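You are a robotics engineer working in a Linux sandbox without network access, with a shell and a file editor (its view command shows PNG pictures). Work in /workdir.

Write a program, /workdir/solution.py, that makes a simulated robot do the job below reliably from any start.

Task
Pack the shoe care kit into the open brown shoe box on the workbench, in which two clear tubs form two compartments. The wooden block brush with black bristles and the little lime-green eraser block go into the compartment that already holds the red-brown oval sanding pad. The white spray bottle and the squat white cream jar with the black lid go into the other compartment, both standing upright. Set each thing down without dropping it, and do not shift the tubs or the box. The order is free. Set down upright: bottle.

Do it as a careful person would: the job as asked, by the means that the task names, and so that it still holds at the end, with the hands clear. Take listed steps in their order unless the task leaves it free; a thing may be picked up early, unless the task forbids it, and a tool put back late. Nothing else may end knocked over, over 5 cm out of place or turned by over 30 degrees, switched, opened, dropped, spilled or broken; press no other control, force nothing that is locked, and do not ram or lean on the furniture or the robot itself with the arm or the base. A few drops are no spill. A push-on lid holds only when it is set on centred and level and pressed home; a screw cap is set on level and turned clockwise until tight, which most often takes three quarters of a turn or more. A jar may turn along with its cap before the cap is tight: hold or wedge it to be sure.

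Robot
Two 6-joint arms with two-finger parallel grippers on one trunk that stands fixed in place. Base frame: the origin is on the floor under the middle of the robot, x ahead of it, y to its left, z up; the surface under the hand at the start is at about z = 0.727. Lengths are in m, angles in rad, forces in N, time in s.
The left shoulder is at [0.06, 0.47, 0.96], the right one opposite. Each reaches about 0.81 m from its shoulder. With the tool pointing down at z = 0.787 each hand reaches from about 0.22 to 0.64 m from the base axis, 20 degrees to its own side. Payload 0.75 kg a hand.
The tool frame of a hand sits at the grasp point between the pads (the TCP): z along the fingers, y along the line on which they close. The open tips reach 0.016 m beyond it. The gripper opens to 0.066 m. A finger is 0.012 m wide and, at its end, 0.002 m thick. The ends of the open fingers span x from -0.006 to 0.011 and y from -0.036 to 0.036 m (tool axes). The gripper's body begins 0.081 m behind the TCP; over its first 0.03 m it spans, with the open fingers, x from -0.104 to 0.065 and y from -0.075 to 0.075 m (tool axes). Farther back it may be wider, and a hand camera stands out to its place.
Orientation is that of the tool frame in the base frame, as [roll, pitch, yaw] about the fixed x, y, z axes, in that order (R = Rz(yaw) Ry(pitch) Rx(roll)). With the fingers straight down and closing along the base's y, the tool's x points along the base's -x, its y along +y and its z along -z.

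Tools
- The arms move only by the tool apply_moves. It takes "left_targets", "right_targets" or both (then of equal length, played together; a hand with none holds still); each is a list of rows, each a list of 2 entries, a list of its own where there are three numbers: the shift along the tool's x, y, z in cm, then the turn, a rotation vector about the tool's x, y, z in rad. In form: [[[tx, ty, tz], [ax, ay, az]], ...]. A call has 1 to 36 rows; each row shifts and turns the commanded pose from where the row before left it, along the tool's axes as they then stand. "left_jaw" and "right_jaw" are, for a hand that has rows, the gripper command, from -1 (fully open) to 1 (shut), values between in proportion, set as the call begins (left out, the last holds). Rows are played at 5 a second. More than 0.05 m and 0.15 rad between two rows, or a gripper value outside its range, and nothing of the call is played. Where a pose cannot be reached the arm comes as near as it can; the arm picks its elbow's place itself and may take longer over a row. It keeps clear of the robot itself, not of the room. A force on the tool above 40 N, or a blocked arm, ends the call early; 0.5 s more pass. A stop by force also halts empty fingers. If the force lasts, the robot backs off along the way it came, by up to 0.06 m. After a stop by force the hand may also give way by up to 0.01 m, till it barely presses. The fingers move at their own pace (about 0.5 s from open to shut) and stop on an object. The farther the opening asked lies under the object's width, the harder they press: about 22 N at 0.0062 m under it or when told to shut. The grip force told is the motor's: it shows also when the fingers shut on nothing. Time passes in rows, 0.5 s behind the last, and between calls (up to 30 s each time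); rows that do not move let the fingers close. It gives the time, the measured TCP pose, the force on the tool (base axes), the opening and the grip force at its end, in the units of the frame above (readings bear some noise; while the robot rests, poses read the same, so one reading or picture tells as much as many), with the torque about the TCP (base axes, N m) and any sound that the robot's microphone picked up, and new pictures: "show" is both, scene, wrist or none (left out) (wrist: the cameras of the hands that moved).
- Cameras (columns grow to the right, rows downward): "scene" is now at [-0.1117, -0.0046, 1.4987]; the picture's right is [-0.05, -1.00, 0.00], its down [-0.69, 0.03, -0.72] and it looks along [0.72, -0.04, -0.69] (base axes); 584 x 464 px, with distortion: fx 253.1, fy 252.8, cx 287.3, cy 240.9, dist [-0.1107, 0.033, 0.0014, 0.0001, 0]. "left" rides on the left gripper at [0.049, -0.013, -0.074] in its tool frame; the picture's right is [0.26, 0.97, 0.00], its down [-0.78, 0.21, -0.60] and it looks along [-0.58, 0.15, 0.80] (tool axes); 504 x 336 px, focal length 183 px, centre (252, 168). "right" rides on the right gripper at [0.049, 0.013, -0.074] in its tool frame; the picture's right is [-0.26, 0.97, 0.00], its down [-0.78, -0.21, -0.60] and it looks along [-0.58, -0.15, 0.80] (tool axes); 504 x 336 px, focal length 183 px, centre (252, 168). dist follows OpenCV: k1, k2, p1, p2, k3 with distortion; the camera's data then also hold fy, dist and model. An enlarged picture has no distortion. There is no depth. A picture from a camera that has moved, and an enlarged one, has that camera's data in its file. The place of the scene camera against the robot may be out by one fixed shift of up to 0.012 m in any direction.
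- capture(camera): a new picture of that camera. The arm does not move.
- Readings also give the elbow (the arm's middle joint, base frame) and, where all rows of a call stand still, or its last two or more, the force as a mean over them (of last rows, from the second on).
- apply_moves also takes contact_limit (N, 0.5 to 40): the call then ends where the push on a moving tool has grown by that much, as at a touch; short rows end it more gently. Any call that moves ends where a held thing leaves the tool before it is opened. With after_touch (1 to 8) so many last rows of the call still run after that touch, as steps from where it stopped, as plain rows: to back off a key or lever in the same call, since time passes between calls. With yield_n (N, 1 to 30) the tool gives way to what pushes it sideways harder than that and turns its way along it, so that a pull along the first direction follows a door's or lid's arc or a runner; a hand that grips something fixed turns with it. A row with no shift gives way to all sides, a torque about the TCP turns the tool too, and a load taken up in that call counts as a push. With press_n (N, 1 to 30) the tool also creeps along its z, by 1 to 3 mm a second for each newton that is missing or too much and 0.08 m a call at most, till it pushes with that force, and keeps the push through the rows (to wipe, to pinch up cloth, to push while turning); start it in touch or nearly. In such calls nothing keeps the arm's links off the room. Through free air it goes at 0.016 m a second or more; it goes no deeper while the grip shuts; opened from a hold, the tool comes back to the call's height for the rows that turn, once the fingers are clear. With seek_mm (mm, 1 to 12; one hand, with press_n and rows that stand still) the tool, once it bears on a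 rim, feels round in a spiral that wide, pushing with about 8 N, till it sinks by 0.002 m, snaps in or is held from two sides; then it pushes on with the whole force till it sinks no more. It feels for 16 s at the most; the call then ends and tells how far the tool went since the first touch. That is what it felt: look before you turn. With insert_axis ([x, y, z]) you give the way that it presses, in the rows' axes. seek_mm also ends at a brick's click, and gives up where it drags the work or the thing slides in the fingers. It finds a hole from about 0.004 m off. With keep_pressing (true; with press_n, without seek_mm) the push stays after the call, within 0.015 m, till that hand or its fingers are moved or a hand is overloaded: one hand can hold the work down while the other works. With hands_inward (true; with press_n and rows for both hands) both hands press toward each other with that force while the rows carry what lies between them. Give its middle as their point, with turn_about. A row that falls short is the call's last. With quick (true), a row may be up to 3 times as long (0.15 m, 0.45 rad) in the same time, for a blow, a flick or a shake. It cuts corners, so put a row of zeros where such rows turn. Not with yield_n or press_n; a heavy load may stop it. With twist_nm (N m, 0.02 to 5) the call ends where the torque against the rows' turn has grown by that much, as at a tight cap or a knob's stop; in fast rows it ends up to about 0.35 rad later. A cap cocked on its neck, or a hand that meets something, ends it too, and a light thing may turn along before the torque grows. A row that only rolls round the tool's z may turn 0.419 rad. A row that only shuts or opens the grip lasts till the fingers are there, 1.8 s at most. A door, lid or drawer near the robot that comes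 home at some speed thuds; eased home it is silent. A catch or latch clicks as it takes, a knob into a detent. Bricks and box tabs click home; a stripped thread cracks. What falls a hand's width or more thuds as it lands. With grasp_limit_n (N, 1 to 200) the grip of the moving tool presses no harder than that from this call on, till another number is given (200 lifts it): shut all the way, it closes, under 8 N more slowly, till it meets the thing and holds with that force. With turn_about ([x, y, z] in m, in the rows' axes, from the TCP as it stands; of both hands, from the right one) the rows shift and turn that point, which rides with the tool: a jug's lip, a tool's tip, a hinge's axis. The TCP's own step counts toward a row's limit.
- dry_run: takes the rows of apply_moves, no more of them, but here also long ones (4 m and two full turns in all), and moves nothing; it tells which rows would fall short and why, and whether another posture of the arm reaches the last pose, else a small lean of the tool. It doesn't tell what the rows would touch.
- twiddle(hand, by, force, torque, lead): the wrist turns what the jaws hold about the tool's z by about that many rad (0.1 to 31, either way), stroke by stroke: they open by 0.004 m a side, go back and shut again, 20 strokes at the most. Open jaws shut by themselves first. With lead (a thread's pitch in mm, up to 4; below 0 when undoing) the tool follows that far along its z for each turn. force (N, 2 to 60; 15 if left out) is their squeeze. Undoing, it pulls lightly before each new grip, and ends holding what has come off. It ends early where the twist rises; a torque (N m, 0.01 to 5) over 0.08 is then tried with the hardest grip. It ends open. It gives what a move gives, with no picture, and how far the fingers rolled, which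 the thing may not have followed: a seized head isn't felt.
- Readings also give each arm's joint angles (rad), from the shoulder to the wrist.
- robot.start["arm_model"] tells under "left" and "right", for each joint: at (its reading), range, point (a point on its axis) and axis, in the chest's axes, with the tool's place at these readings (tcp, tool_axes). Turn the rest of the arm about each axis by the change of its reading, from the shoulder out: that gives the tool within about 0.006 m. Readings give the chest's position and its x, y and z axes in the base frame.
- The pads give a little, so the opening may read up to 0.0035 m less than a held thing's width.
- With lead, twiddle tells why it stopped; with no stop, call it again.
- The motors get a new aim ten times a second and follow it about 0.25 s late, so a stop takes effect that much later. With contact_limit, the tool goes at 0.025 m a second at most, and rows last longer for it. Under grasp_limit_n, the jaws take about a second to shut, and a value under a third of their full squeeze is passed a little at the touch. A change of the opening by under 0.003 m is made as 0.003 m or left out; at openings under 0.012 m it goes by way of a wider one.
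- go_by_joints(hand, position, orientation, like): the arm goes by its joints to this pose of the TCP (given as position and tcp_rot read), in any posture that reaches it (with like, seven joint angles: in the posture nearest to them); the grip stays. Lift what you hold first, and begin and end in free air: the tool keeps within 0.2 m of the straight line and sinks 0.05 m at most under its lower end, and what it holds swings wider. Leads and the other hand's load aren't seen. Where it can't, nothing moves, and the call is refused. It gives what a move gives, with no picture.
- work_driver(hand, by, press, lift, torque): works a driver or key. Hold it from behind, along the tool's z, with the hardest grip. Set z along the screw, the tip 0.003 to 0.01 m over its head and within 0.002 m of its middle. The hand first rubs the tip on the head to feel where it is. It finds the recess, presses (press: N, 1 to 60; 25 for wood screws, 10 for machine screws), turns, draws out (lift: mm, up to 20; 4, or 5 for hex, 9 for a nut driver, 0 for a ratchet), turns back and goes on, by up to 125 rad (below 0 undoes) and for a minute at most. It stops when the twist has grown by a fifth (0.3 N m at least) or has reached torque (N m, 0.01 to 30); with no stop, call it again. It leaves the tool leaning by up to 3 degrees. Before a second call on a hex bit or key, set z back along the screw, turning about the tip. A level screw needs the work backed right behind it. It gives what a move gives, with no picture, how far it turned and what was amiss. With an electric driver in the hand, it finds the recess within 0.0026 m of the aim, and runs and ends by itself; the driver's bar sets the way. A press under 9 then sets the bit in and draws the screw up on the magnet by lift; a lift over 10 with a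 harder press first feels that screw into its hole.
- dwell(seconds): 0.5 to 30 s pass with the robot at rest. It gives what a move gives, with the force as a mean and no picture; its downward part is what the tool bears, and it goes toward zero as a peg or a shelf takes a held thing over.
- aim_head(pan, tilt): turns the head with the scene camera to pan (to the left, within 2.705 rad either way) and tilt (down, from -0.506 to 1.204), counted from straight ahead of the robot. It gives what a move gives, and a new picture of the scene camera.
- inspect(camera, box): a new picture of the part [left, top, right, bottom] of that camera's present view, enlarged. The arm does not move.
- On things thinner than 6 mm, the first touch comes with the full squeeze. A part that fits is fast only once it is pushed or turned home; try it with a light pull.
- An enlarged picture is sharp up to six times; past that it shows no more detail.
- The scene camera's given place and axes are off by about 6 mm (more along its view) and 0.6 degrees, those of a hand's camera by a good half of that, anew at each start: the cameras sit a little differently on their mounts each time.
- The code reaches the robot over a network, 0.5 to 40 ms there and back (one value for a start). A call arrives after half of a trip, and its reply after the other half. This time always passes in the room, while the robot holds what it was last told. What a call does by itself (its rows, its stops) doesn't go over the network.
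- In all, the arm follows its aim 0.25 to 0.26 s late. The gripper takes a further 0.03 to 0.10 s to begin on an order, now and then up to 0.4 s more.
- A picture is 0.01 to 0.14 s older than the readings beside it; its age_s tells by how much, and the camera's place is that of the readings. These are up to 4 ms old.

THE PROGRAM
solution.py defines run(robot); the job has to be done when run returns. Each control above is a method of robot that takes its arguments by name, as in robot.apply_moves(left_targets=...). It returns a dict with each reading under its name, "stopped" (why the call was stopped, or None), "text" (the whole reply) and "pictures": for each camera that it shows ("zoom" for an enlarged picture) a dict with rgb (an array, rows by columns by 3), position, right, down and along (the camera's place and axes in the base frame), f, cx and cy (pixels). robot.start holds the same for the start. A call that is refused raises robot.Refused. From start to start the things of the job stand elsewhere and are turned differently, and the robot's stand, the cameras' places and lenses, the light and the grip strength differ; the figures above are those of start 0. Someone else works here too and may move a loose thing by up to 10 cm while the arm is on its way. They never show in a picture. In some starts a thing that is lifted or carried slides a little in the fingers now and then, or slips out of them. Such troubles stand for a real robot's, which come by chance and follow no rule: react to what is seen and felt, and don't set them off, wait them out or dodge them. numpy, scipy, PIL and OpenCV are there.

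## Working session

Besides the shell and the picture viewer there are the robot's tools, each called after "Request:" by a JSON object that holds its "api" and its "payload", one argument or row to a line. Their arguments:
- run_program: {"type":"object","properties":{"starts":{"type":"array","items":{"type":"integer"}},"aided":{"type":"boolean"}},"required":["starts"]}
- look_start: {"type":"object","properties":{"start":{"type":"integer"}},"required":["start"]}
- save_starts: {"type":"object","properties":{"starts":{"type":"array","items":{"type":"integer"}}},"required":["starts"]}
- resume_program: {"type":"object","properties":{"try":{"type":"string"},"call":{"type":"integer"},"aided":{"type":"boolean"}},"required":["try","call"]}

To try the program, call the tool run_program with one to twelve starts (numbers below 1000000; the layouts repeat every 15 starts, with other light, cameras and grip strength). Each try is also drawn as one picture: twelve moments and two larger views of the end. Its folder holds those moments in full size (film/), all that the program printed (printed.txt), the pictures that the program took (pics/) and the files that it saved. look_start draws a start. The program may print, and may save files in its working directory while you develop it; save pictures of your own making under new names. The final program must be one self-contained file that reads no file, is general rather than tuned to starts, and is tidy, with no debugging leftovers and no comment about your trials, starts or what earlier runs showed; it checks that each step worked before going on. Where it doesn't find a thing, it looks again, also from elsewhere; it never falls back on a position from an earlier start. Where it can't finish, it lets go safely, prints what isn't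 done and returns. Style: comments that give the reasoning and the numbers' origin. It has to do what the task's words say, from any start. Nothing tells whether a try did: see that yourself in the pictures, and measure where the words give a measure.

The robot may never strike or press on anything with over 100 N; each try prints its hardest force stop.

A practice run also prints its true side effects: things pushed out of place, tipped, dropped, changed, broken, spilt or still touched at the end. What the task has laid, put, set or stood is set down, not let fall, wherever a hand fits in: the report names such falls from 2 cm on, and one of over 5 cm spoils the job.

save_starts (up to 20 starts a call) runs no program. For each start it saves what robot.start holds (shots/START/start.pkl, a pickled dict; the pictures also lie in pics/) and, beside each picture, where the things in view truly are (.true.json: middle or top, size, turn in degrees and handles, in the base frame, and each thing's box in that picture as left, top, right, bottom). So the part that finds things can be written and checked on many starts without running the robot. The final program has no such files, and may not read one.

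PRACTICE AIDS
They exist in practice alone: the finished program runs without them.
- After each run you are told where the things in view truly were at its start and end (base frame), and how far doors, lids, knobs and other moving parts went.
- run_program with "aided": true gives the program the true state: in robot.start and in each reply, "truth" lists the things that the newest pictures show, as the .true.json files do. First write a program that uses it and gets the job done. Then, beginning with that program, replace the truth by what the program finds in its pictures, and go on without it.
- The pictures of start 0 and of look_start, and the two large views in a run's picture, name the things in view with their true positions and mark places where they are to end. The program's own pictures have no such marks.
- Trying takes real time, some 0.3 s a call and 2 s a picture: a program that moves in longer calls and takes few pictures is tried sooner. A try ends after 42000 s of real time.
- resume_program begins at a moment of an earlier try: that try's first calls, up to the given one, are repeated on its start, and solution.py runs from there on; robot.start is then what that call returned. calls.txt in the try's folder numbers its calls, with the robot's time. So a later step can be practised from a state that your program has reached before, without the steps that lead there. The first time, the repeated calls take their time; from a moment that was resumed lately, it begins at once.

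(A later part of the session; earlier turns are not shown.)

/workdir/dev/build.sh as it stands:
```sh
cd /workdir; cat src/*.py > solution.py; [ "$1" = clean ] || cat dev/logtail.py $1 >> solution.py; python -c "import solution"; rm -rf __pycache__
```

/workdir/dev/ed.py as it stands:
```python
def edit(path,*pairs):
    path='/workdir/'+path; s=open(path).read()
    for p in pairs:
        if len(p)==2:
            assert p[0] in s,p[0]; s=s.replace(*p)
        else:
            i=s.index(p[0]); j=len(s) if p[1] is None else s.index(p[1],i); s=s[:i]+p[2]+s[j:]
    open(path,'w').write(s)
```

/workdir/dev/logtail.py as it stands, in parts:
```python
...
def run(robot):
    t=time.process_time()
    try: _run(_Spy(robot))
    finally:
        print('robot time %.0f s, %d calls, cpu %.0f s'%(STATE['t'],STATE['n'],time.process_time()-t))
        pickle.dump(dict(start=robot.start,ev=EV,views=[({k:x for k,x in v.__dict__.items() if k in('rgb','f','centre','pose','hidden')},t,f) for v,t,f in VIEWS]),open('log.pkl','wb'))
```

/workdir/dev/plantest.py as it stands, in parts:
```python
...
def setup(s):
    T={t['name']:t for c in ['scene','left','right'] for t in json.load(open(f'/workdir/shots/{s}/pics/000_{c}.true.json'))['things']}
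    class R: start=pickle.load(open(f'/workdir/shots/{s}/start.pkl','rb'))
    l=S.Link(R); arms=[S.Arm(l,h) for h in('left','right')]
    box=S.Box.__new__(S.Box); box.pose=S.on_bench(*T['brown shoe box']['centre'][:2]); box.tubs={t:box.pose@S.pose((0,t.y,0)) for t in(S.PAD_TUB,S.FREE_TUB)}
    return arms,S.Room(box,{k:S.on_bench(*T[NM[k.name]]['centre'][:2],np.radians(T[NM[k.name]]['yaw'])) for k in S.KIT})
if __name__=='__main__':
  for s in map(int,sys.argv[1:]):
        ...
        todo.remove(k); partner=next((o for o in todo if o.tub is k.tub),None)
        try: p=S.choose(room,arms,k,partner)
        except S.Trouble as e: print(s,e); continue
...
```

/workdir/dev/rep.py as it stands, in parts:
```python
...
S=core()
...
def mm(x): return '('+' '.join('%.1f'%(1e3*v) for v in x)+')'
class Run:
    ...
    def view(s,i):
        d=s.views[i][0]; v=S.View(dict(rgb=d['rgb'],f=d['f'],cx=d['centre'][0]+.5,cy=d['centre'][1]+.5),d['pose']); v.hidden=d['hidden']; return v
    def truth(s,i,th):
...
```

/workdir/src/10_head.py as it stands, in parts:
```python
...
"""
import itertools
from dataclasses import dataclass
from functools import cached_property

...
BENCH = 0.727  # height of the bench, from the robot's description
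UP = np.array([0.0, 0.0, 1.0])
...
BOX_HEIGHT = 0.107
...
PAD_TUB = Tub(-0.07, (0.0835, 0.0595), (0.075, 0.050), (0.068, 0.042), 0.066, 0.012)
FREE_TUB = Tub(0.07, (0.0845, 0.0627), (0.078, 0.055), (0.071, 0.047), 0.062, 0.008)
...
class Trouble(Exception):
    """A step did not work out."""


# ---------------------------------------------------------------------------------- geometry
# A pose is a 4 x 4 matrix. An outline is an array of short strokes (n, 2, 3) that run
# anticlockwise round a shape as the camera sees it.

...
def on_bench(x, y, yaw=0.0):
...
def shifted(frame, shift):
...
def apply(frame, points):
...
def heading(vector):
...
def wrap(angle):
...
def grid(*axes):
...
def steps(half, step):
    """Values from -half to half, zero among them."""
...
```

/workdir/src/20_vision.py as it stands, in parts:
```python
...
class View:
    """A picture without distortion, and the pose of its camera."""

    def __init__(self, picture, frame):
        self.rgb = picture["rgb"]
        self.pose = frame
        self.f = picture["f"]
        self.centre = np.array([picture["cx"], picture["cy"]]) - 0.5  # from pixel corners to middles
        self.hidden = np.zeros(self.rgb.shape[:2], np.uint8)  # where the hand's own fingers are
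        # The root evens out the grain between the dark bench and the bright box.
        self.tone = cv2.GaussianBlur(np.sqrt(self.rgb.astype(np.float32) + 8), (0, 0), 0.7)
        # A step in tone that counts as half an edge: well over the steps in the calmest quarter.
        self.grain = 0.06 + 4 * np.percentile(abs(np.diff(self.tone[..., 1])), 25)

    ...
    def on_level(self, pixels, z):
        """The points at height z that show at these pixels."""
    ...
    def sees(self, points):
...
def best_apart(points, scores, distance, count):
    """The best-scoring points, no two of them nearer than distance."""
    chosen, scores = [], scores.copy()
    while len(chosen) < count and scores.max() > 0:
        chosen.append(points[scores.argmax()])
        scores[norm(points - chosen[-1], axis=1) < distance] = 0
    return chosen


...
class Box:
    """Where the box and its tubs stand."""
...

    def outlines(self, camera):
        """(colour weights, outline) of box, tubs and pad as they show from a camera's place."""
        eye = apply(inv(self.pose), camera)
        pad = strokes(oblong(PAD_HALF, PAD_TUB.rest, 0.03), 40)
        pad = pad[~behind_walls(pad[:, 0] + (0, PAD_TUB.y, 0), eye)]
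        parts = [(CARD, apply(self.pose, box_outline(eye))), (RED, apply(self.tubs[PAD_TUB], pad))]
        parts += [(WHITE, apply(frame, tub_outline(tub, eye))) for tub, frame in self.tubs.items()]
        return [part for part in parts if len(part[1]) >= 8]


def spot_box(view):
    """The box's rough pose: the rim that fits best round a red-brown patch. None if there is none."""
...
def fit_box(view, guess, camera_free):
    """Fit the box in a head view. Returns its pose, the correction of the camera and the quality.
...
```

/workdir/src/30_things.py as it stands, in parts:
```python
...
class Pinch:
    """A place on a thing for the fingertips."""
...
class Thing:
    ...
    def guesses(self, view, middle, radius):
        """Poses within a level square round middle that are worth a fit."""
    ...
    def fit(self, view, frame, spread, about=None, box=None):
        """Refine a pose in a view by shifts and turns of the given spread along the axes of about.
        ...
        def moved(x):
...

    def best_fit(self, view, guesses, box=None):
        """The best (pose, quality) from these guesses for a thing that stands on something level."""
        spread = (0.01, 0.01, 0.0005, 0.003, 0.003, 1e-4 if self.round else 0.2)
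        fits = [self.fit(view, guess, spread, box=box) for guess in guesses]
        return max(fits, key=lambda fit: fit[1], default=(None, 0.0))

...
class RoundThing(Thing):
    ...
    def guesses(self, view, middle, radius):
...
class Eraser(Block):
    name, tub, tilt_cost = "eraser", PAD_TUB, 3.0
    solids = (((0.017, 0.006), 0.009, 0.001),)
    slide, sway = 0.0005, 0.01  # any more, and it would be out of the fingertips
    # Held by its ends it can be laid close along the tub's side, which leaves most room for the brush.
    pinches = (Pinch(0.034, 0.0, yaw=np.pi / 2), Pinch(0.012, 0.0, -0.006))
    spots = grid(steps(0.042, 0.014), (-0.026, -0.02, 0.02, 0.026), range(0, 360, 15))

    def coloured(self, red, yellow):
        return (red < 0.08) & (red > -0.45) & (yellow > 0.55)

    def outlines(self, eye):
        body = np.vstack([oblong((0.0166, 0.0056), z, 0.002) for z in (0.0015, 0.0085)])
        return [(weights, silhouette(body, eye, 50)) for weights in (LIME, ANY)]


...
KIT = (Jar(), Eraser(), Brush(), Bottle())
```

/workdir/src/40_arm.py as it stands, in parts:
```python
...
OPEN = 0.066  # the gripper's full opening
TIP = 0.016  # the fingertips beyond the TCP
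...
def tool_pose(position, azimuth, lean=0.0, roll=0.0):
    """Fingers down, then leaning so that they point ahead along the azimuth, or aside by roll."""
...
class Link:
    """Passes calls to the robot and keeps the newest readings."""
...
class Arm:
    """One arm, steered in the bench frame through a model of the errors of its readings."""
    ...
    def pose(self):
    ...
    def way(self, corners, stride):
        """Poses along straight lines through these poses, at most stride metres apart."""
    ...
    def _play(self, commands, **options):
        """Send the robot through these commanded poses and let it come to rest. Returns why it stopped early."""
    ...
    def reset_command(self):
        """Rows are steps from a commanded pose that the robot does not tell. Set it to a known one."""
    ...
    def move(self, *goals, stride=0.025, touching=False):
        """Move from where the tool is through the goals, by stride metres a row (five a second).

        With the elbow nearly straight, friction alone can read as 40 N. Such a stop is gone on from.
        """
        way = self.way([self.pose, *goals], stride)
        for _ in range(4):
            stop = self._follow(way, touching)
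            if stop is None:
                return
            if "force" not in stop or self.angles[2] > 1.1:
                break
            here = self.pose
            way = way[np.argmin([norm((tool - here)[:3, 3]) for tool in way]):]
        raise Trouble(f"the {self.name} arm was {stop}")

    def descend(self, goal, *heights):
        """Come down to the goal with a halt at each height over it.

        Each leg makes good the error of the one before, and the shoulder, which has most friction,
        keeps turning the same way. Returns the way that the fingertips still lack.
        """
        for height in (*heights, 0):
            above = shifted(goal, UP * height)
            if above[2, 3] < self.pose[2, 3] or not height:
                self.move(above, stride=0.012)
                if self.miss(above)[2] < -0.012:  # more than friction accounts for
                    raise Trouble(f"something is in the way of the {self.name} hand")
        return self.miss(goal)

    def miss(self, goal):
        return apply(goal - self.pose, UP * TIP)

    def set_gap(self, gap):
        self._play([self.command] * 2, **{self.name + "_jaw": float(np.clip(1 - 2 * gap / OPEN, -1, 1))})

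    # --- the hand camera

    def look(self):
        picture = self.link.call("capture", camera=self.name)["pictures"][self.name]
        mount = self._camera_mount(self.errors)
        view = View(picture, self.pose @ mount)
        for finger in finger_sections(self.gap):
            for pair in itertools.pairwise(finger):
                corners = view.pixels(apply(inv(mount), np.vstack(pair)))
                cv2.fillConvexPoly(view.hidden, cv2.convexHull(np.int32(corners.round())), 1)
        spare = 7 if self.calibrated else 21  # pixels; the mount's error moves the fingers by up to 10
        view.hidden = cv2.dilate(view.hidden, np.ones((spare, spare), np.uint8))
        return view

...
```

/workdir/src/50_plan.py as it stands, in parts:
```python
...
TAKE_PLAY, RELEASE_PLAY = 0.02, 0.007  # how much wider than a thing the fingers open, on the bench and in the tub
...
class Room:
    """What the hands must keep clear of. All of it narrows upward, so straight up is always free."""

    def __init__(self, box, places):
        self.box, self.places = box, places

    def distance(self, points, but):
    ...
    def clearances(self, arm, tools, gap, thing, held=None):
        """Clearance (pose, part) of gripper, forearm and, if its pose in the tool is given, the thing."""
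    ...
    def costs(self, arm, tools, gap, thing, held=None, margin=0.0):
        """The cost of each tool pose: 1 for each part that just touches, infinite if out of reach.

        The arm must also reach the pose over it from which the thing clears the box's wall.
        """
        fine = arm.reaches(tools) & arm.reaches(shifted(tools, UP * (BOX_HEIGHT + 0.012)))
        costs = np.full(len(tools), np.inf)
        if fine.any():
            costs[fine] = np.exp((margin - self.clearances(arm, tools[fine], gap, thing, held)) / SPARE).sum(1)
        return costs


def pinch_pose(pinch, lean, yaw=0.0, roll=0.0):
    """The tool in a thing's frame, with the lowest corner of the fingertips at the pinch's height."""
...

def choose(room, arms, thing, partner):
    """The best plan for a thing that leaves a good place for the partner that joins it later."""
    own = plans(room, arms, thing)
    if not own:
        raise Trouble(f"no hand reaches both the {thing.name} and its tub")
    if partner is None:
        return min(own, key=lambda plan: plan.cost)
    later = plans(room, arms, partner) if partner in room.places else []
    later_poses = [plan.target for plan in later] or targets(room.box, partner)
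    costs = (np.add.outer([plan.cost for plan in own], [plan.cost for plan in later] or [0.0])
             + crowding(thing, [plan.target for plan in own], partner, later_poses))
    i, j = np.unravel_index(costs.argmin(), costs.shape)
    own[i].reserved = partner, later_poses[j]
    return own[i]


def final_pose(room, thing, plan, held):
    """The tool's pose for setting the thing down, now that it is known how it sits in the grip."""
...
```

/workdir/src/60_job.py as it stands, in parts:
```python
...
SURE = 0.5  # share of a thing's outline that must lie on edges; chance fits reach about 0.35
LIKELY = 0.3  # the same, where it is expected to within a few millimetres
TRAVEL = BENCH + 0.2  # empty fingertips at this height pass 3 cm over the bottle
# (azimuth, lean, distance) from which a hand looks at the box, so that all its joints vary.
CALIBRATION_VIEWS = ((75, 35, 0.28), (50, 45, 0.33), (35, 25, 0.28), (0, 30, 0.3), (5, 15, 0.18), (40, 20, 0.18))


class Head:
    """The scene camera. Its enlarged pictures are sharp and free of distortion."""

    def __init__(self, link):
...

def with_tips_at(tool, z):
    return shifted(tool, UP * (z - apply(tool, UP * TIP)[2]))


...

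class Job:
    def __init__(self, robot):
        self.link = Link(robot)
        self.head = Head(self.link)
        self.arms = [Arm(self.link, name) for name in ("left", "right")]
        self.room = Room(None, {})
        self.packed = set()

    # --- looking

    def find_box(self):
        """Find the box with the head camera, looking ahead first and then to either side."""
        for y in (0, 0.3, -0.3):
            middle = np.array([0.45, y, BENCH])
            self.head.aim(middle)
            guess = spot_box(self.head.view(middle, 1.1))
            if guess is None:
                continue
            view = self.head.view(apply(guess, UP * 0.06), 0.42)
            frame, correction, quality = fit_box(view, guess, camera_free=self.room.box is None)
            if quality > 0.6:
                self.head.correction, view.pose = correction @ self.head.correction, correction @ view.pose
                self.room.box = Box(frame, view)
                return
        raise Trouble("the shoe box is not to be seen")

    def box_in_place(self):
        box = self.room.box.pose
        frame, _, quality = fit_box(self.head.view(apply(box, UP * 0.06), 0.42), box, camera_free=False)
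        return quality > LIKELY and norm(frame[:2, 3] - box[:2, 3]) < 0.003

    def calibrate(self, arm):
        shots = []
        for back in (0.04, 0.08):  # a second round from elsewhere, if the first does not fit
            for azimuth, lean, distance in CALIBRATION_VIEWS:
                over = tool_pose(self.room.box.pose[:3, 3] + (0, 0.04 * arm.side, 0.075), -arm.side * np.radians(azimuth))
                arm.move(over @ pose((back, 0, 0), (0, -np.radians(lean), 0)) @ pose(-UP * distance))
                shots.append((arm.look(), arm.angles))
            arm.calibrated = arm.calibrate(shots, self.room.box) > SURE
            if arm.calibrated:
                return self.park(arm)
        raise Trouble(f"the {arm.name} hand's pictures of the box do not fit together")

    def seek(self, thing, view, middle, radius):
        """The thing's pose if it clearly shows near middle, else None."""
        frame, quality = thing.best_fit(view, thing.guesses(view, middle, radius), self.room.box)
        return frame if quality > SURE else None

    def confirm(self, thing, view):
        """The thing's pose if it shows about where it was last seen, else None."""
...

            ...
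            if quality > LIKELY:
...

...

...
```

```bash
cd /workdir && cp -r src /tmp/src_012 && PYTHONPATH=dev python -B - <<'E'
from ed import edit
edit('src/10_head.py',('import itertools\n','import itertools\nfrom contextlib import suppress\n'))
edit('src/20_vision.py',
('''    def __init__(self, picture, frame):
        self.rgb = picture["rgb"]
        self.pose = frame
''','''    def __init__(self, picture, frame, height_error=0.0005):
        self.rgb = picture["rgb"]
        self.pose = frame
        self.height_error = height_error  # by how much the camera's height over the bench may be out
'''),
('''    def outlines(self, camera):
        """(colour weights, outline) of box''','''    def tub_round(self, frame):
        """The tub over whose floor a pose lies, or None."""
        return next((tub for tub, own in self.tubs.items()
                     if (abs(apply(inv(own), frame[:3, 3])[:2]) < tub.floor).all()), None)

    def outlines(self, camera):
        """(colour weights, outline) of box'''))
edit('src/30_things.py',
('spread = (0.01, 0.01, 0.0005, 0.003','spread = (0.01, 0.01, view.height_error, 0.003'),
('''    pinches = (Pinch(0.034, 0.0, yaw=np.pi / 2), Pinch(0.012, 0.0, -0.006))
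    spots = grid(steps(0.042, 0.014), (-0.026, -0.02, 0.02, 0.026), range(0, 360, 15))''',
'''    # It is so low that the fingertips aim 2 mm into the bench, to be sure of coming right down.
    pinches = (Pinch(0.034, -0.002, yaw=np.pi / 2), Pinch(0.012, -0.002, -0.006))
    spots = grid(steps(0.036, 0.012), (-0.025, -0.02, 0.02, 0.025), range(0, 360, 15))'''))
edit('src/40_arm.py',('view = View(picture, self.pose @ mount)','view = View(picture, self.pose @ mount, height_error=0.004)  # the joints have some play'))
edit('src/50_plan.py',
('''    def __init__(self, box, places):
        self.box, self.places = box, places
''','''    def __init__(self):
        self.box = None
        self.places = {}  # the pose of each thing of the kit, as far as known
        self.snags = []  # grasps on the way to which the hand met something unknown

    def note(self, thing, frame):
        """Record where a thing was seen standing, on the bench or in a tub. None strikes it off."""
        self.places.pop(thing, None)
        if frame is not None:
            tub = self.box.tub_round(frame)
            self.places[thing] = shifted(on_bench(*frame[:2, 3], heading(frame[:, 0])), UP * (tub.rest if tub else 0))

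    def things_in(self, tub):
        """What stands in a tub, or for None on the bench."""
        return [thing for thing, frame in self.places.items() if self.box.tub_round(frame) is tub]

    @property
    def missing(self):
        return [thing for thing in KIT if thing not in self.places]

    @property
    def unpacked(self):
        return [thing for thing in KIT if thing not in self.things_in(thing.tub)]
'''),
('''.sum(1)
        return costs
''','''.sum(1)
        for snag in self.snags:  # as bad as two touches, for poses within about 15 mm and 30 degrees
            costs += 2 * np.exp(-((tools - snag)[:, :3] ** 2 / np.square((0.7, 0.7, 0.7, 0.015))).sum((1, 2)))
        return costs
'''),
('''def choose(room, arms, thing, partner):
    """The best plan for a thing that leaves a good place for the partner that joins it later."""
''','''def choose(room, arms, thing):
    """The best plan for a thing that leaves a good place for the partner that joins it later."""
    partner = next((other for other in room.unpacked if other.tub is thing.tub and other is not thing), None)
'''))
edit('src/60_job.py',('class Job:',None,'''class Job:
    def __init__(self, robot):
        self.link = Link(robot)
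        self.head = Head(self.link)
        self.arms = [Arm(self.link, name) for name in ("left", "right")]
        self.room = Room()

    # --- the box and the hands

    def find_box(self):
        """Find the box with the head camera, looking ahead first and then to either side."""
        room, before = self.room, self.room.box
        for y in (0, 0.3, -0.3):
            middle = np.array([0.45, y, BENCH])
            self.head.aim(middle)
            guess = spot_box(self.head.view(middle, 1.1))
            if guess is None:
                continue
            view = self.head.view(apply(guess, UP * 0.06), 0.42)
            frame, correction, quality = fit_box(view, guess, camera_free=before is None)
            if quality > 0.6:  # a free rim reaches 0.8 and more
                self.head.correction, view.pose = correction @ self.head.correction, correction @ view.pose
                for thing in room.things_in(PAD_TUB) + room.things_in(FREE_TUB):  # they have moved with it
                    room.places[thing] = frame @ inv(before.pose) @ room.places[thing]
                room.box = Box(frame, view)
                return
        raise Trouble("the shoe box is not to be seen")

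    def box_in_place(self):
        box = self.room.box.pose
        frame, _, quality = fit_box(self.head.view(apply(box, UP * 0.06), 0.42), box, camera_free=False)
        return quality > LIKELY and norm(frame[:2, 3] - box[:2, 3]) < 0.003

    def calibrate(self, arm):
        over, shots = self.room.box.pose[:3, 3] + (0, 0.04 * arm.side, 0.075), []
        for back in (0.04, 0.08):  # a second round from elsewhere, if the first does not fit
            for azimuth, lean, distance in CALIBRATION_VIEWS:
                arm.move(tool_pose(over, -arm.side * np.radians(azimuth))
                         @ pose((back, 0, 0), (0, -np.radians(lean), 0)) @ pose(-UP * distance))
                shots.append((arm.look(), arm.angles))
            self.park(arm)
            if not self.box_in_place():
                raise Trouble("the box has been moved")
            arm.calibrated = arm.calibrate(shots, self.room.box) > SURE
            if arm.calibrated:
                return
        raise Trouble(f"the {arm.name} hand's pictures of the box do not fit together")

    # --- finding the things

    def seek(self, thing, view, middle, radius):
        """The thing's pose if it clearly shows near middle, else None."""
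        frame, quality = thing.best_fit(view, thing.guesses(view, middle, radius), self.room.box)
        return frame if quality > SURE else None

    def confirm(self, thing, view):
        """The thing's pose if it shows about where it was last seen, else None."""
        known = self.room.places[thing]
        frame, quality = thing.best_fit(view, [known, *thing.guesses(view, known[:3, 3], 0.02)], self.room.box)
        return frame if quality > (LIKELY if apart(thing, frame, known) < 0.008 else SURE) else None

    def follow(self, thing, view):
        """Note the thing's place if it shows where it was, or as far from there as someone may put it."""
        frame = self.confirm(thing, view)
        if frame is None:
            frame = self.seek(thing, view, self.room.places[thing][:3, 3], 0.12)
        if frame is not None:
            self.room.note(thing, frame)
        return frame is not None

    def close_view(self, thing, frame):
        return self.head.view(apply(frame, UP * thing.height / 2), 0.3)

    def survey(self):
        """With both hands parked, find the box and all that is not packed yet."""
        room = self.room
        if room.box is None or not self.box_in_place():
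            self.find_box()
        for arm in self.arms:
            if not arm.calibrated:
                self.calibrate(arm)
        for thing in room.things_in(None):
            room.note(thing, self.confirm(thing, self.close_view(thing, room.places[thing])))
        if room.missing:
            self.seek_by_head()
        for arm in self.arms:
            self.seek_by_hand(arm)
            self.park(arm)
        for arm, tub in zip(self.arms, sorted(room.box.tubs, key=lambda tub: -room.box.tubs[tub][1, 3])):
            self.inspect_tub(arm, tub, room.missing)
            self.park(arm)

    def seek_by_head(self):
        """Take a close look at the likeliest places in two wide views that cover all the hands reach."""
        middles = [np.array([0.42, y, BENCH]) for y in (0.25, -0.25)]
        views = [self.head.view(middle + UP * 0.03, 0.66) for middle in middles]
        for thing in self.room.missing:
            fits = [thing.best_fit(view, [guess], self.room.box)
                    for middle, view in zip(middles, views) for guess in thing.guesses(view, middle, 0.25)]
            places = np.array([frame[:3, 3] for frame, _ in fits])
            for place in best_apart(places, np.array([quality - LIKELY for _, quality in fits]), 0.02, 3):
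                self.room.note(thing, self.seek(thing, self.close_view(thing, pose(place)), place, 0.02))
                if thing in self.room.places:
                    break

    def seek_by_hand(self, arm):
        """Look from other sides for what the head does not see, such as the jar behind the bottle."""
        for x, y, azimuth in SEARCH_VIEWS:
            if not self.room.missing:
                return
            arm.move(tool_pose((x, y * arm.side, TRAVEL + 0.03), np.radians(azimuth * arm.side)))
            view = arm.look()
            middle = (view.on_level(view.centre[None], BENCH)[0] + (*view.pose[:2, 3], BENCH)) / 2
            for thing in self.room.missing:
                self.room.note(thing, self.seek(thing, view, middle, 0.2))

    def inspect_tub(self, arm, tub, things):
        """Look for these things in a tub, from more sides if need be. Strike off those not seen there."""
        room, middle = self.room, apply(self.room.box.tubs[tub], UP * tub.rest)
        unseen = list(things)
        for azimuth in (10, 80, 45) if tub is PAD_TUB else (80, 45, 10):  # first along the gap between the two
            if not unseen:
                return
            arm.move(tool_pose((*middle[:2], TRAVEL + 0.02), -arm.side * np.radians(azimuth), 0.15) @ pose((0.04, 0, 0)))
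            view = arm.look()
            for thing in list(unseen):
                frame = self.confirm(thing, view) if thing in room.places else None
                if frame is None:
                    frame = self.seek(thing, view, middle, 0.05)
                if frame is not None:
                    room.note(thing, frame)
                    unseen.remove(thing)
        for thing in unseen:
            room.note(thing, None)

    # --- moving about

    def park(self, arm):
        """Beside the robot, where the hand hides nothing on the bench."""
        goal = tool_pose((0.22, 0.56 * arm.side, TRAVEL + 0.1), 0.0)
        if norm(arm.pose[:3, 3] - goal[:3, 3]) > 0.05:
            arm.move(with_tips_at(arm.pose, max(arm.pose[2, 3], TRAVEL + 0.02)), goal)

    def travel(self, arm, goal, thing=None, held=None, lowest=0.0):
        """Go up, across and down to the goal, as high as it takes to pass everything by 25 mm."""
        start = arm.pose
        for z in max(start[2, 3], goal[2, 3], lowest) + np.arange(0, 0.16, 0.015):
            corners = [at_height(start, z), at_height(goal, z)]
            if self.room.clearances(arm, np.array(arm.way(corners, 0.01)), arm.gap, thing, held).min() > 0.025:
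                break
        arm.move(*corners, goal, stride=0.025 if held is None else 0.018)

    # --- taking hold

    def approach(self, thing):
        """Plan, and bring the open hand high over the thing. Plan anew if anything has been moved."""
        room = self.room
        for _ in range(4):
            plan, before = choose(room, self.arms, thing), dict(room.places)
            self.park(self.arms[plan.arm is self.arms[0]])
            self.travel(plan.arm, with_tips_at(room.places[thing] @ plan.grasp @ pose((0.05, 0, 0)), TRAVEL))
            view = plan.arm.look()
            for other in room.unpacked:
                if other in before and view.sees(before[other][:3, 3]) and self.confirm(other, view) is None:
                    if not self.follow(other, view) and other is thing:
                        raise Trouble(f"the {thing.name} is no longer where it was")
            if all(room.places[other] is frame for other, frame in before.items()):
                return plan
        raise Trouble(f"the {thing.name} does not keep still")

    def track(self, arm, thing):
        """The thing's pose by the hand camera, which shares the fingers' errors, also that in height."""
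        known, frame = self.room.places[thing], self.confirm(thing, arm.look())
        if frame is None or apart(thing, frame, known) > 0.015:
            raise Trouble(f"the {thing.name} is no longer where it was")
        frame = pose(frame[:3, 3], UP * (heading(known[:, 0]) + turn_between(thing, known, frame)))
        self.room.note(thing, frame)
        return frame

    def take(self, thing, plan):
        """Come down in two steps, looking after each, and grip. Returns the thing's pose in the tool."""
        arm, place = plan.arm, self.room.places[thing]
        body = thing.solids[0][1]
        self.travel(arm, with_tips_at(place @ plan.grasp, TRAVEL))
        arm.set_gap(plan.pinch.width + TAKE_PLAY)
        try:
            for height in (0.05, 0.014):
                arm.descend(with_tips_at(place @ plan.grasp, place[2, 3] + body + height), 0.015)
                place = self.track(arm, thing)
            grasp = place @ plan.grasp
            miss = arm.descend(with_tips_at(grasp, place[2, 3] + body + 0.005), 0.004)
            for _ in range(3):  # the jar leaves only 3 mm on either side
                if abs(miss @ grasp[:3, 1]) > 0.001 or norm(miss[:2]) > 0.003:
                    miss = arm.descend(at_height(grasp, arm.pose[2, 3]))
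            miss = arm.descend(grasp, 0.015, 0.004)
            if norm(miss[:2]) > 0.005 or miss[2] < -0.008:  # on top of the eraser, 11 mm would be lacking
                raise Blocked(f"the fingers do not get down beside the {thing.name}")
        except Blocked:
            self.room.snags.append(place @ plan.grasp)
            raise
        arm.set_gap(0)
        self.check_grip(thing, plan)
        # Shutting, the fingers have drawn it to their middle and squared it up.
        return shifted(inv(pinch_pose(plan.pinch, plan.lean)), (inv(arm.pose) @ grasp)[:3, 3] * (1, 0, 1))

    @staticmethod
    def check_grip(thing, plan):
        arm = plan.arm
        if not -0.006 < arm.gap - plan.pinch.width < 0.003:  # the pads give by up to 3.5 mm
            raise Trouble(f"the fingers are {arm.gap * 1000:.0f} mm apart, which does not suit the {thing.name}")

    def in_hand(self, thing, plan, held):
        """The thing's pose in the tool as the hand camera shows it: it may slide or tip in the grip."""
        self.check_grip(thing, plan)
        view, tool = plan.arm.look(), plan.arm.pose
        tips = tool @ pose(UP * 0.01)
        spread = (0.004, 0.001, thing.slide, 0.02, thing.sway, 0.02)
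        tries = grid((-1, 0, 1), (-1, 0, 1), (-1, 0, 1))
        slips = [pose((thing.slide * x, 0, thing.slide * z), (0, thing.sway * tilt, 0)) for x, z, tilt in tries]
        fits = [thing.fit(view, tips @ slip @ inv(tips) @ tool @ held, spread, about=tips) for slip in slips]
        frame, quality = fits[np.argmax([quality for _, quality in fits] - 0.02 * abs(tries).sum(1))]
        return inv(tool) @ frame if quality > LIKELY else held

    # --- setting down

    @staticmethod
    def lower(arm, goal):
        """Go straight down until the tool stays behind its aim: the thing then bears on the floor."""
        arm.descend(shifted(goal, UP * 0.007), 0.02, 0.008)
        for depth in np.arange(-0.003, 0.02, 0.003):
            aim = shifted(goal, -UP * depth)
            arm.move(aim, stride=0.003, touching=True)
            # Pressing harder would drag the light tub along; it is done only if the floor comes too soon.
            if arm.miss(aim)[2] < (-0.0035 if arm.miss(goal)[2] > -0.002 else -0.007):
                break

    @staticmethod
    def let_go(arm, pinch):
        """Stop pressing, open only as far as the tub allows, and rise straight up."""
        arm.move(arm.pose, touching=True)
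        arm.set_gap(max(arm.gap, pinch.width) + RELEASE_PLAY)
        start = arm.pose
        arm.move(shifted(start, UP * 0.025), stride=0.005, touching=True)
        arm.move(shifted(start, UP * 0.055), stride=0.008)
        arm.move(with_tips_at(start, TRAVEL), stride=0.015)
        arm.set_gap(OPEN)

    def carry(self, thing, plan, held):
        """Bring the thing to 35 mm over its place. Returns the tool's last goal and the thing's place."""
        arm, room = plan.arm, self.room
        # What is taller than the box, and cannot be seen just now, might be anywhere on the way.
        unseen = [other.height for other in room.unpacked if other is not thing and other.height > BOX_HEIGHT
                  and not (other in room.places and self.follow(other, self.close_view(other, room.places[other])))]
        lowest = arm.pose[2, 3] + max(unseen, default=0) + 0.02
        arm.move(shifted(arm.pose, UP * 0.02), stride=0.006, touching=True)
        held = self.in_hand(thing, plan, held)
        self.travel(arm, shifted(final_pose(room, thing, plan, held), UP * (BOX_HEIGHT + 0.005)), thing, held, lowest)
        held = self.in_hand(thing, plan, held)
        goal = final_pose(room, thing, plan, held)
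        place = goal @ held
        if not self.box_in_place():
            raise Trouble("the box has been moved")
        arm.descend(shifted(goal, UP * 0.035), 0.06, 0.04, 0.02)
        slid = goal @ self.in_hand(thing, plan, held) - place
        return shifted(goal, -slid[:3, 3]), place

    def put_back(self, thing, arm, held, origin):
        """Set down what is still in the grip: where it came from or, failing that, straight below."""
        arm.set_gap(0)  # time for empty fingers to meet
        with suppress(Trouble):
            if arm.gap > EMPTY and norm((arm.pose - origin)[:2, 3]) > 0.015:
                self.travel(arm, shifted(origin, UP * 0.05), thing, held)
        with suppress(Trouble):  # then it bears on something already
            if arm.gap > EMPTY:
                self.lower(arm, at_height(arm.pose, origin[2, 3]))

    def pack(self, thing):
        room = self.room
        if thing in room.missing:
            raise Trouble(f"the {thing.name} is not to be seen")
        plan = self.approach(thing)
        arm, origin = plan.arm, None
        try:
            held = self.take(thing, plan)
            origin = arm.pose
            goal, place = self.carry(thing, plan, held)
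            self.lower(arm, goal)
        except Trouble:
            if origin is not None:
                self.put_back(thing, arm, held, origin)
            raise
        finally:
            self.let_go(arm, plan.pinch)
        room.note(thing, place)
        self.inspect_tub(arm, thing.tub, room.things_in(thing.tub))
        if thing in room.unpacked:
            raise Trouble(f"the {thing.name} cannot be seen standing in its tub")

    def run(self):
        room, tries = self.room, dict.fromkeys(KIT, 0)
        for arm in self.arms:
            arm.reset_command()
        while thing := next((thing for thing in room.unpacked if tries[thing] < TRIES), None):
            tries[thing] += 1
            try:
                for arm in self.arms:
                    self.park(arm)
                self.survey()
                if thing in room.unpacked:
                    self.pack(thing)
            except Trouble as trouble:
                print(f"Packing the {thing.name}: {trouble}.")
                room.note(thing, None)  # so that it is looked for afresh
        for arm in self.arms:
            with suppress(Trouble):
                self.park(arm)
        for thing in room.unpacked:
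            print(f"Not done: the {thing.name} is not in its compartment.")


def run(robot):
    Job(robot).run()
'''),
('def with_tips_at(','class Job:','''def at_height(frame, z):
    return shifted(frame, UP * (z - frame[2, 3]))


def with_tips_at(tool, z):
    return at_height(tool, z - TIP * tool[2, 2])


def turn_between(thing, a, b):
    """The least turn that takes the thing from one pose to the other: its two ends are alike."""
    return 0 if thing.round else wrap(2 * (heading(b[:, 0]) - heading(a[:, 0]))) / 2


def apart(thing, a, b):
    """How far the thing's farthest point lies from its place in the other pose."""
    return norm(a[:2, 3] - b[:2, 3]) + abs(turn_between(thing, a, b)) * thing.solids[0][0][0]


'''),
('''(5, 15, 0.18), (40, 20, 0.18))
''','''(5, 15, 0.18), (40, 20, 0.18))
# (x, y, azimuth) from which the left hand overlooks its half of the bench; the right one mirrors them.
SEARCH_VIEWS = ((0.42, 0.36, -60), (0.3, 0.25, 0), (0.3, 0.2, -80), (0.55, 0.3, -20))
EMPTY = 0.004  # fingers that shut farther hold nothing: the eraser reads 8 mm at the least
TRIES = 4  # for each thing
'''))
edit('src/10_head.py',('''    """A step did not work out."""
''','''    """A step did not work out."""


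class Blocked(Trouble):
    """A hand has met something on its way."""
'''))
edit('src/40_arm.py',('raise Trouble(f"something is in the way','raise Blocked(f"something is in the way'),
('raise Trouble(f"the {self.name} arm was {stop}")','raise Blocked(f"the {self.name} arm was {stop}")'))
edit('src/20_vision.py',('scores.max() > 0:\n        chosen','scores.max(initial=0) > 0:\n        chosen'))
edit('dev/plantest.py',("return arms,S.Room(box,{k:","room=S.Room(); room.box=box; room.places=({k:"),("for k in S.KIT})\n","for k in S.KIT}); return arms,room\n"),("S.choose(room,arms,k,partner)","S.choose(room,arms,k)"))
edit('dev/logtail.py',("'pose','hidden')","'pose','hidden','height_error')"))
edit('dev/rep.py',("v.hidden=d['hidden']; return v","v.hidden=d['hidden']; v.height_error=.004 if d['hidden'].any() else .0005; return v"))
E
grep -n "reset_command" -B3 -A3 /tmp/src_012/60_job.py
```

```text
309-    def run(self):
310-        for arm in self.arms:
311-            self.park(arm)
312:            arm.reset_command()
313-        self.find_box()
314-        for arm in self.arms:
315-            self.calibrate(arm)
```

```bash
cd /workdir && PYTHONPATH=dev python -B - <<'E'
from ed import edit
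edit('src/60_job.py',
('    def follow(self','    def close_view','''    def follow(self, thing, view):
        """Whether the thing shows within 12 cm of where it was. If someone has moved it, note that."""
        known, frame = self.room.places[thing], self.confirm(thing, view)
        if frame is None:
            frame = self.seek(thing, view, known[:3, 3], 0.12)
        if frame is not None and apart(thing, frame, known) > MOVED:
            self.room.note(thing, frame)
        return frame is not None

'''),
('''            for other in room.unpacked:
                if other in before and''','''            if all(room.places''','''            if not self.follow(thing, view):
                raise Trouble(f"the {thing.name} is no longer where it was")
            for other in room.things_in(None):
                if other is not thing and view.sees(before[other][:3, 3]):
                    self.follow(other, view)
'''),
('apart(thing, frame, known) > 0.015','apart(thing, frame, known) > MOVED'),
('TRAVEL = BENCH + 0.2','MOVED = 0.015  # two views of a thing that has kept still agree better than this\nTRAVEL = BENCH + 0.2'),
('''        for thing in room.things_in(None):
            room.note(thing, self.confirm(thing, self.close_view(thing, room.places[thing])))
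''','''        for thing in room.unpacked:
            if thing in room.places:
                room.note(thing, self.confirm(thing, self.close_view(thing, room.places[thing])))
'''),
('''                room.note(thing, None)  # so that it is looked for afresh
''',''),
('''        for arm in self.arms:
            arm.reset_command()
''',''),
('''        over, shots = self.room''','''        arm.reset_command()
        over, shots = self.room'''),
('''        arm.move(arm.pose, touching=True)
''','''        with suppress(Blocked):
            arm.move(arm.pose, touching=True)
'''))
edit('src/40_arm.py',('    def set_gap','    # --- the hand camera','''    def set_gap(self, gap):
        jaw = {self.name + "_jaw": float(np.clip(1 - 2 * gap / OPEN, -1, 1))}
        for _ in range(3):  # a stop by force halts the fingers too
            if self._play([self.command] * 2, **jaw) is None:
                return
        raise Blocked(f"the {self.name} hand is stuck")

'''))
E
bash dev/build.sh
```

```text
(no output)
```

Request:
{"api": "run_program", "payload": {
  "starts": [19],
  "aided": true
}}

```text
start 19: the program crashed; ended at 122 s after 76 calls; force stops 0; side effects: brown cream/cap is still touched; picture: runs/013_start19/film.png
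truly, at the start (base frame, m): brown shoe cream jar middle [0.45, 0.24, 0.748], turned -90.0 degrees; suds box top [0.5, 0.07, 0.735], turned -90.0 degrees; black bristle brush middle [0.306, -0.322, 0.744], turned -8.0 degrees; rinse box top [0.5, -0.07, 0.735], turned -90.0 degrees; lime eraser block middle [0.304, -0.178, 0.731], turned 137.0 degrees; shoe cleaner bottle middle [0.291, 0.268, 0.796], turned 8.0 degrees; shoe cleaner spray button middle [0.291, 0.268, 0.886], slid to -0.0 (shut 0.0, open 0.006); shoe cleaner spray top middle [0.291, 0.268, 0.863], turned 8.0 degrees; rinse water box middle [0.5, -0.07, 0.762], turned -90.0 degrees; cream jar lid middle [0.45, 0.24, 0.766], turned -90.0 degrees; oval sanding pad middle [0.5, -0.07, 0.737], turned -90.0 degrees; brown shoe box middle [0.5, 0.0, 0.78], turned -90.0 degrees; soapy water box middle [0.5, 0.07, 0.76], turned -90.0 degrees
truly, at the end (base frame, m): brown shoe cream jar middle [0.53, 0.064, 0.756], turned -100.0 degrees; suds box top [0.5, 0.07, 0.735], turned -90.0 degrees; black bristle brush middle [0.306, -0.322, 0.744], turned -8.0 degrees; rinse box top [0.5, -0.07, 0.735], turned -90.0 degrees; lime eraser block middle [0.304, -0.178, 0.731], turned 137.0 degrees; shoe cleaner bottle middle [0.291, 0.268, 0.796], turned 8.0 degrees; cream jar lid middle [0.53, 0.064, 0.774], turned -100.0 degrees; soapy water box middle [0.5, 0.07, 0.76], turned -90.0 degrees; brown shoe box middle [0.5, 0.0, 0.78], turned -90.0 degrees; rinse water box middle [0.5, -0.07, 0.762], turned -90.0 degrees; oval sanding pad middle [0.5, -0.07, 0.737], turned -90.0 degrees; unlaced white sneaker middle [0.762, 0.062, 0.785], turned -53.0 degrees; sneaker tongue middle [0.758, 0.067, 0.837], turned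 to 6.0 degrees (shut 0.0, open 115.0); pale shoe brush middle [0.749, -0.051, 0.749], turned 134.0 degrees; brown shoe box lid middle [0.34, -0.53, 0.742], turned -90.0 degrees; desk mat middle [0.843, -0.008, 0.731], turned -90.0 degrees
truly, parts that move: shoe cleaner spray button slides from 0 (shut) to 6 (open) mm: -0 at the start, -0 to -0 on the way, -0 at the end; sneaker tongue turns from 0 (shut) to 115 (open) degrees: 6 at the start, 6 to 6 on the way, 6 at the end
robot time 122 s, 76 calls, cpu 28 s
Traceback (most recent call last):
  File "solution.py", line 1575, in run
    try: _run(_Spy(robot))
         ~~~~^^^^^^^^^^^^^
  File "solution.py", line 1519, in run
    Job(robot).run()
    ~~~~~~~~~~~~~~^^
  File "solution.py", line 1508, in run
    self.pack(thing)
    ~~~~~~~~~^^^^^^^
  File "solution.py", line 1493, in pack
    self.let_go(arm, plan.pinch)
    ~~~~~~~~~~~^^^^^^^^^^^^^^^^^
  File "solution.py", line 1566, in _let
    def _let(s,arm,*a,**k): arm.look(); ev('release',view=len(VIEWS)-1,pose=arm.pose); return _lg(s,arm,*a,**k)
                                                                                              ~~~^^^^^^^^^^^^^^
TypeError: Job.let_go() takes 2 positional arguments but 3 were given
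```

```bash
cd /workdir && sed -i 's/return _lg(s,arm,/return _lg(arm,/' dev/logtail.py && bash dev/build.sh
```

```text
(no output)
```

Request:
{"api": "run_program", "payload": {
  "starts": [19,27],
  "aided": true
}}

```text
start 19: the program ran to its end; ended at 386 s after 248 calls; force stops 0; side effects: none; picture: runs/014_start19/film.png
truly, at the start (base frame, m): brown shoe cream jar middle [0.45, 0.24, 0.748], turned -90.0 degrees; suds box top [0.5, 0.07, 0.735], turned -90.0 degrees; black bristle brush middle [0.306, -0.322, 0.744], turned -8.0 degrees; rinse box top [0.5, -0.07, 0.735], turned -90.0 degrees; lime eraser block middle [0.304, -0.178, 0.731], turned 137.0 degrees; shoe cleaner bottle middle [0.291, 0.268, 0.796], turned 8.0 degrees; shoe cleaner spray button middle [0.291, 0.268, 0.886], slid to -0.0 (shut 0.0, open 0.006); shoe cleaner spray top middle [0.291, 0.268, 0.863], turned 8.0 degrees; rinse water box middle [0.5, -0.07, 0.762], turned -90.0 degrees; cream jar lid middle [0.45, 0.24, 0.766], turned -90.0 degrees; oval sanding pad middle [0.5, -0.07, 0.737], turned -90.0 degrees; brown shoe box middle [0.5, 0.0, 0.78], turned -90.0 degrees; soapy water box middle [0.5, 0.07, 0.76], turned -90.0 degrees
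truly, at the end (base frame, m): brown shoe cream jar middle [0.528, 0.066, 0.756], turned -100.0 degrees; suds box top [0.501, 0.069, 0.735], turned -90.0 degrees; black bristle brush middle [0.51, -0.076, 0.756], turned 1.0 degrees; rinse box top [0.502, -0.068, 0.735], turned -90.0 degrees; lime eraser block middle [0.509, -0.04, 0.744], turned -178.0 degrees; shoe cleaner bottle middle [0.466, 0.082, 0.804], turned 68.0 degrees; brown shoe box lid middle [0.34, -0.53, 0.742], turned -90.0 degrees; black trainer middle [0.533, -0.45, 0.779], turned 90.0 degrees; sponge middle [0.535, -0.705, 0.743]
truly, parts that move: shoe cleaner spray button slides from 0 (shut) to 6 (open) mm: -0 at the start, -0 to -0 on the way, -0 at the end; sneaker tongue turns from 0 (shut) to 115 (open) degrees: 6 at the start, 6 to 6 on the way, 6 at the end
Packing the eraser: the eraser is no longer where it was.
robot time 386 s, 248 calls, cpu 54 s

start 27: the program ran to its end; ended at 412 s after 256 calls; force stops 1, the hardest at 40 N; side effects: none; picture: runs/014_start27/film.png
truly, at the start (base frame, m): brown shoe cream jar middle [0.45, 0.24, 0.748], turned -90.0 degrees; suds box top [0.5, 0.07, 0.735], turned -90.0 degrees; black bristle brush middle [0.272, -0.26, 0.744], turned 141.0 degrees; rinse box top [0.5, -0.07, 0.735], turned -90.0 degrees; lime eraser block middle [0.283, -0.141, 0.731], turned -128.0 degrees; shoe cleaner bottle middle [0.369, 0.212, 0.796], turned 46.0 degrees; shoe cleaner spray button middle [0.369, 0.212, 0.886], slid to -0.0 (shut 0.0, open 0.006); shoe cleaner spray top middle [0.369, 0.212, 0.863], turned 47.0 degrees; cream jar lid middle [0.45, 0.24, 0.766], turned -90.0 degrees; soapy water box middle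 [0.5, 0.07, 0.76], turned -90.0 degrees; rinse water box middle [0.5, -0.07, 0.762], turned -90.0 degrees; brown shoe box middle [0.5, 0.0, 0.78], turned -90.0 degrees; oval sanding pad middle [0.5, -0.07, 0.737], turned -90.0 degrees
truly, at the end (base frame, m): brown shoe cream jar middle [0.532, 0.061, 0.756], turned -30.0 degrees; suds box top [0.501, 0.069, 0.735], turned -90.0 degrees; black bristle brush middle [0.51, -0.077, 0.756], turned 0.0 degrees; rinse box top [0.501, -0.069, 0.735], turned -90.0 degrees; lime eraser block middle [0.507, -0.043, 0.744], turned 4.0 degrees; shoe cleaner bottle middle [0.467, 0.075, 0.804], turned 96.0 degrees; brown shoe box lid middle [0.34, -0.53, 0.742], turned -90.0 degrees; black trainer middle [0.533, -0.45, 0.779], turned 90.0 degrees; sponge middle [0.535, -0.705, 0.743]
truly, parts that move: shoe cleaner spray button slides from 0 (shut) to 6 (open) mm: -0 at the start, -0 to -0 on the way, -0 at the end; sneaker tongue turns from 0 (shut) to 115 (open) degrees: 6 at the start, 6 to 6 on the way, 6 at the end
Packing the eraser: the eraser is no longer where it was.
robot time 412 s, 256 calls, cpu 57 s
```

```bash
cd /workdir && python dev/summ.py 014 | cut -c1-200; python dev/rep.py 014_start19 all 86 152 | cut -c1-260
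```

```text
== 014_start19
98 TROUBLE the eraser is no longer where it was ['track', 'take', 'pack']
202 fit brush v69 q0.64 err (-5.1 -0.4 6.8) yaw -0.5 confirm<inspect_tub
== 014_start27
cal right q0.66 [ 0.4  0.3  0.  -1.9  1.2  1.1] [-4  5  1 -2  1 -4  1  7 -3  6  2  7  2  3]
40 fit spray bottle v16 q0.47 err (13.5 7.2 -0.0) seek_by_head<survey
86 extra stops so far: 1, the hardest at 40 N | stopped in row 3 (left hand): the force on the tool passed its limit at 40 N (the readings are from after ['call', 'move', 'inspect_tub', 'pack']
103 TROUBLE the eraser is no longer where it was ['track', 'take', 'pack']
167 fit brush v61 q0.57 err (0.9 -2.1 9.8) yaw 0.5 confirm<follow
210 fit brush v70 q0.61 err (-5.4 -0.0 7.4) yaw -0.2 confirm<inspect_tub
88 PLAN eraser right c0.34 lean 10 {'width': 0.034, 'z': -0.002, 'ahead': 0.0, 'yaw': 1.5707963267948966, 'cost': 0.0}
89 travel: 942[-1 0 3] 
90 fit eraser v36 q0.73 err (0.5 0.1 1.0) yaw -1.0 confirm<follow
90 fit brush v36 q0.67 err (0.6 -0.1 1.8) yaw -0.3 confirm<follow
91 travel: 942[-1 -3 -4] 
92 gap r 54 -> 54.0
93 take: 816[1 -1 3] 801[1 1 1] 
95 fit eraser v37 q0.85 err (-0.9 0.2 1.6) yaw -0.3 confirm<track
96 take: 781[-1 0 -1] 766[-1 0 1] 
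98 fit eraser v38 q0.06 err (-13.7 67.5 0.8) yaw 7.9 confirm<track
98 TROUBLE the eraser is no longer where it was
99 release []
100 let_go: 767[0 0 0] 
101 gap r 61 -> 61.0
102 let_go: 792[0 0 -4] 822[0 0 -2] 942[-1 -1 -1] 
105 gap r 66 -> 65.9
108 fit eraser v41 q0.07 err (-11.3 66.1 0.5) yaw 4.9 confirm<survey
113 PLAN eraser right c0.46 lean 10 {'width': 0.034, 'z': -0.002, 'ahead': 0.0, 'yaw': 1.5707963267948966, 'cost': 0.0}
114 travel: 942[-1 -2 1] 
115 fit eraser v47 q0.71 err (1.4 0.3 1.0) yaw -0.1 confirm<follow
115 fit brush v47 q0.67 err (-1.8 0.3 5.4) yaw 0.1 confirm<follow
116 travel: 942[-1 -2 -1] 
117 gap r 54 -> 54.0
118 take: 816[1 0 1] 801[0 -1 0] 
120 fit eraser v48 q0.85 err (0.3 0.5 1.2) yaw -0.3 confirm<track
121 take: 781[-1 1 0] 766[0 0 1] 
123 fit eraser v49 q0.82 err (0.1 0.5 0.6) yaw -0.0 confirm<track
124 take: 760[0 0 0] 756[0 1 0] 747[-1 -1 0] 743[0 0 3] 
128 gap r 0 -> 31.0
129 fit spray bottle v50 q0.79 err (-0.5 0.3 0.1) confirm<follow
130 carry: 765[0 -1 -3] 
131 inhand eraser v51 q0.78 err (-1.1 -0.4 0.4) yaw -0.8 tilt 5/1 slide (1.4 0.1 2.7) [-0.5  0.   1.1]
131 final eraser (500.5 -45.1 743.9) yaw -0 tilt 3 clear (12.3 17.2 17.5 12.5)
132 travel: 869[0 -1 0] 
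133 inhand eraser v52 q0.57 err (-1.6 0.9 1.5) yaw -1.6 tilt 3/6 slide (1.0 0.1 2.7) [-0.8  0.   1.7]
133 final eraser (500.5 -45.1 743.9) yaw -0 tilt 3 clear (12.5 16.8 17.1 12.5)
135 carry: 852[1 -1 1] 832[0 0 2] 812[0 0 2] 792[-1 0 -2] 
139 inhand eraser v54 q0.60 err (-2.3 0.9 1.3) yaw -2.1 tilt 4/5 slide (1.1 0.1 2.2) [-1.   0.   2.2]
140 lower: 783[1 0 1] 771[1 -1 1] 763[1 1 0] 759[-1 1 0] 756[0 1 3] 753[2 3 5] 750[2 3 7] 
147 SHIFT oval sanding pad(2.0 2.0)
147 release [(' block', [0.505, -0.043, 0.744], 0.739, 3)]
148 let_go: 758[0 0 0] 
149 gap r 41 -> 40.7
150 let_go: 783[-1 0 -5] 813[0 -1 -1] 942[-7 -7 -1] 
```

```bash
cd /workdir && PYTHONPATH=dev python -B - <<'E'
from ed import edit
edit('src/20_vision.py',
(', height_error=0.0005):','):'),
('''        self.height_error = height_error  # by how much the camera's height over the bench may be out
''',''))
edit('src/30_things.py',
('def best_fit(self, view, guesses, box=None):','def best_fit(self, view, guesses, box, height_error=0.0):'),
('view.height_error, 0.003','0.0005 + height_error, 0.003'),
('(-0.025, -0.02, 0.02, 0.025)','(-0.023, -0.019, 0.019, 0.023)'))
edit('src/40_arm.py',(', height_error=0.004)  # the joints have some play',')'))
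edit('src/60_job.py',
('def confirm(self, thing, view):','def confirm(self, thing, view, height_error=0.0):'),
('''        frame, quality = thing.best_fit(view, [known, *thing.guesses(view, known[:3, 3], 0.02)], self.room.box)
''','''        guesses = [known, *thing.guesses(view, known[:3, 3], 0.02)]
        frame, quality = thing.best_fit(view, guesses, self.room.box, height_error)
'''),
('''        """The thing's pose by the hand camera, which shares the fingers' errors, also that in height."""
        known, frame = self.room.places[thing], self.confirm(thing, arm.look())
''','''        """The thing's pose by the hand camera, which shares the errors of the fingers.

        From this near, the thing's size in the picture also tells the few millimetres of error in height.
        """
        known, frame = self.room.places[thing], self.confirm(thing, arm.look(), height_error=0.003)
'''),
('arm.miss(goal)[2] > -0.002 else','arm.miss(goal)[2] > -0.004 else'))
E
bash dev/build.sh; python dev/plantest.py 0 2 3 9 11
```

```text
 0 eraser r c0.33 az 139 lean 15 roll -0 w34 x 0 22 -> [ 0 23] -0 tilt 3 [15 17 18 14]
 0 brush  r c0.59 az  32 lean 10 roll  0 w36 x 0 49 -> [  6 -12] 0 tilt 6 [ 6 23 21 11]
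 2 eraser r c0.50 az 194 lean 15 roll -6 w34 x 0 19 -> [ 0 23] -0 tilt 3 [15 17 18 14]
 2 brush  r c0.54 az  66 lean  5 roll  0 w36 x 0 58 -> [-12  -8] 180 tilt 6 [ 9 25 37  7]
 3 eraser r c0.53 az  74 lean 15 roll -0 w34 x 0 27 -> [12 23] 0 tilt 11 [15  9 12 14]
 3 brush  r c1.21 az  53 lean 25 roll  6 w36 x10 99 -> [12 -8] 0 tilt 7 [ 8 15  9  7]
 9 eraser l c1.26 az -89 lean 20 roll -6 w34 x 0 14 -> [ 36 -23] -165 tilt 11 [ 6 13  5 10]
 9 brush  r c2.04 az 139 lean 35 roll -0 w36 x20 63 -> [6 0] 24 tilt 6 [4 4 6 7]
11 eraser r c0.78 az 121 lean 20 roll  0 w34 x 0 18 -> [12 23] 0 tilt 12 [15  9 10 15]
11 brush  r c1.16 az  42 lean 20 roll -6 w36 x 0 35 -> [12 -8] 12 tilt 6 [ 6 17  7  6]
6.363061189651489
```

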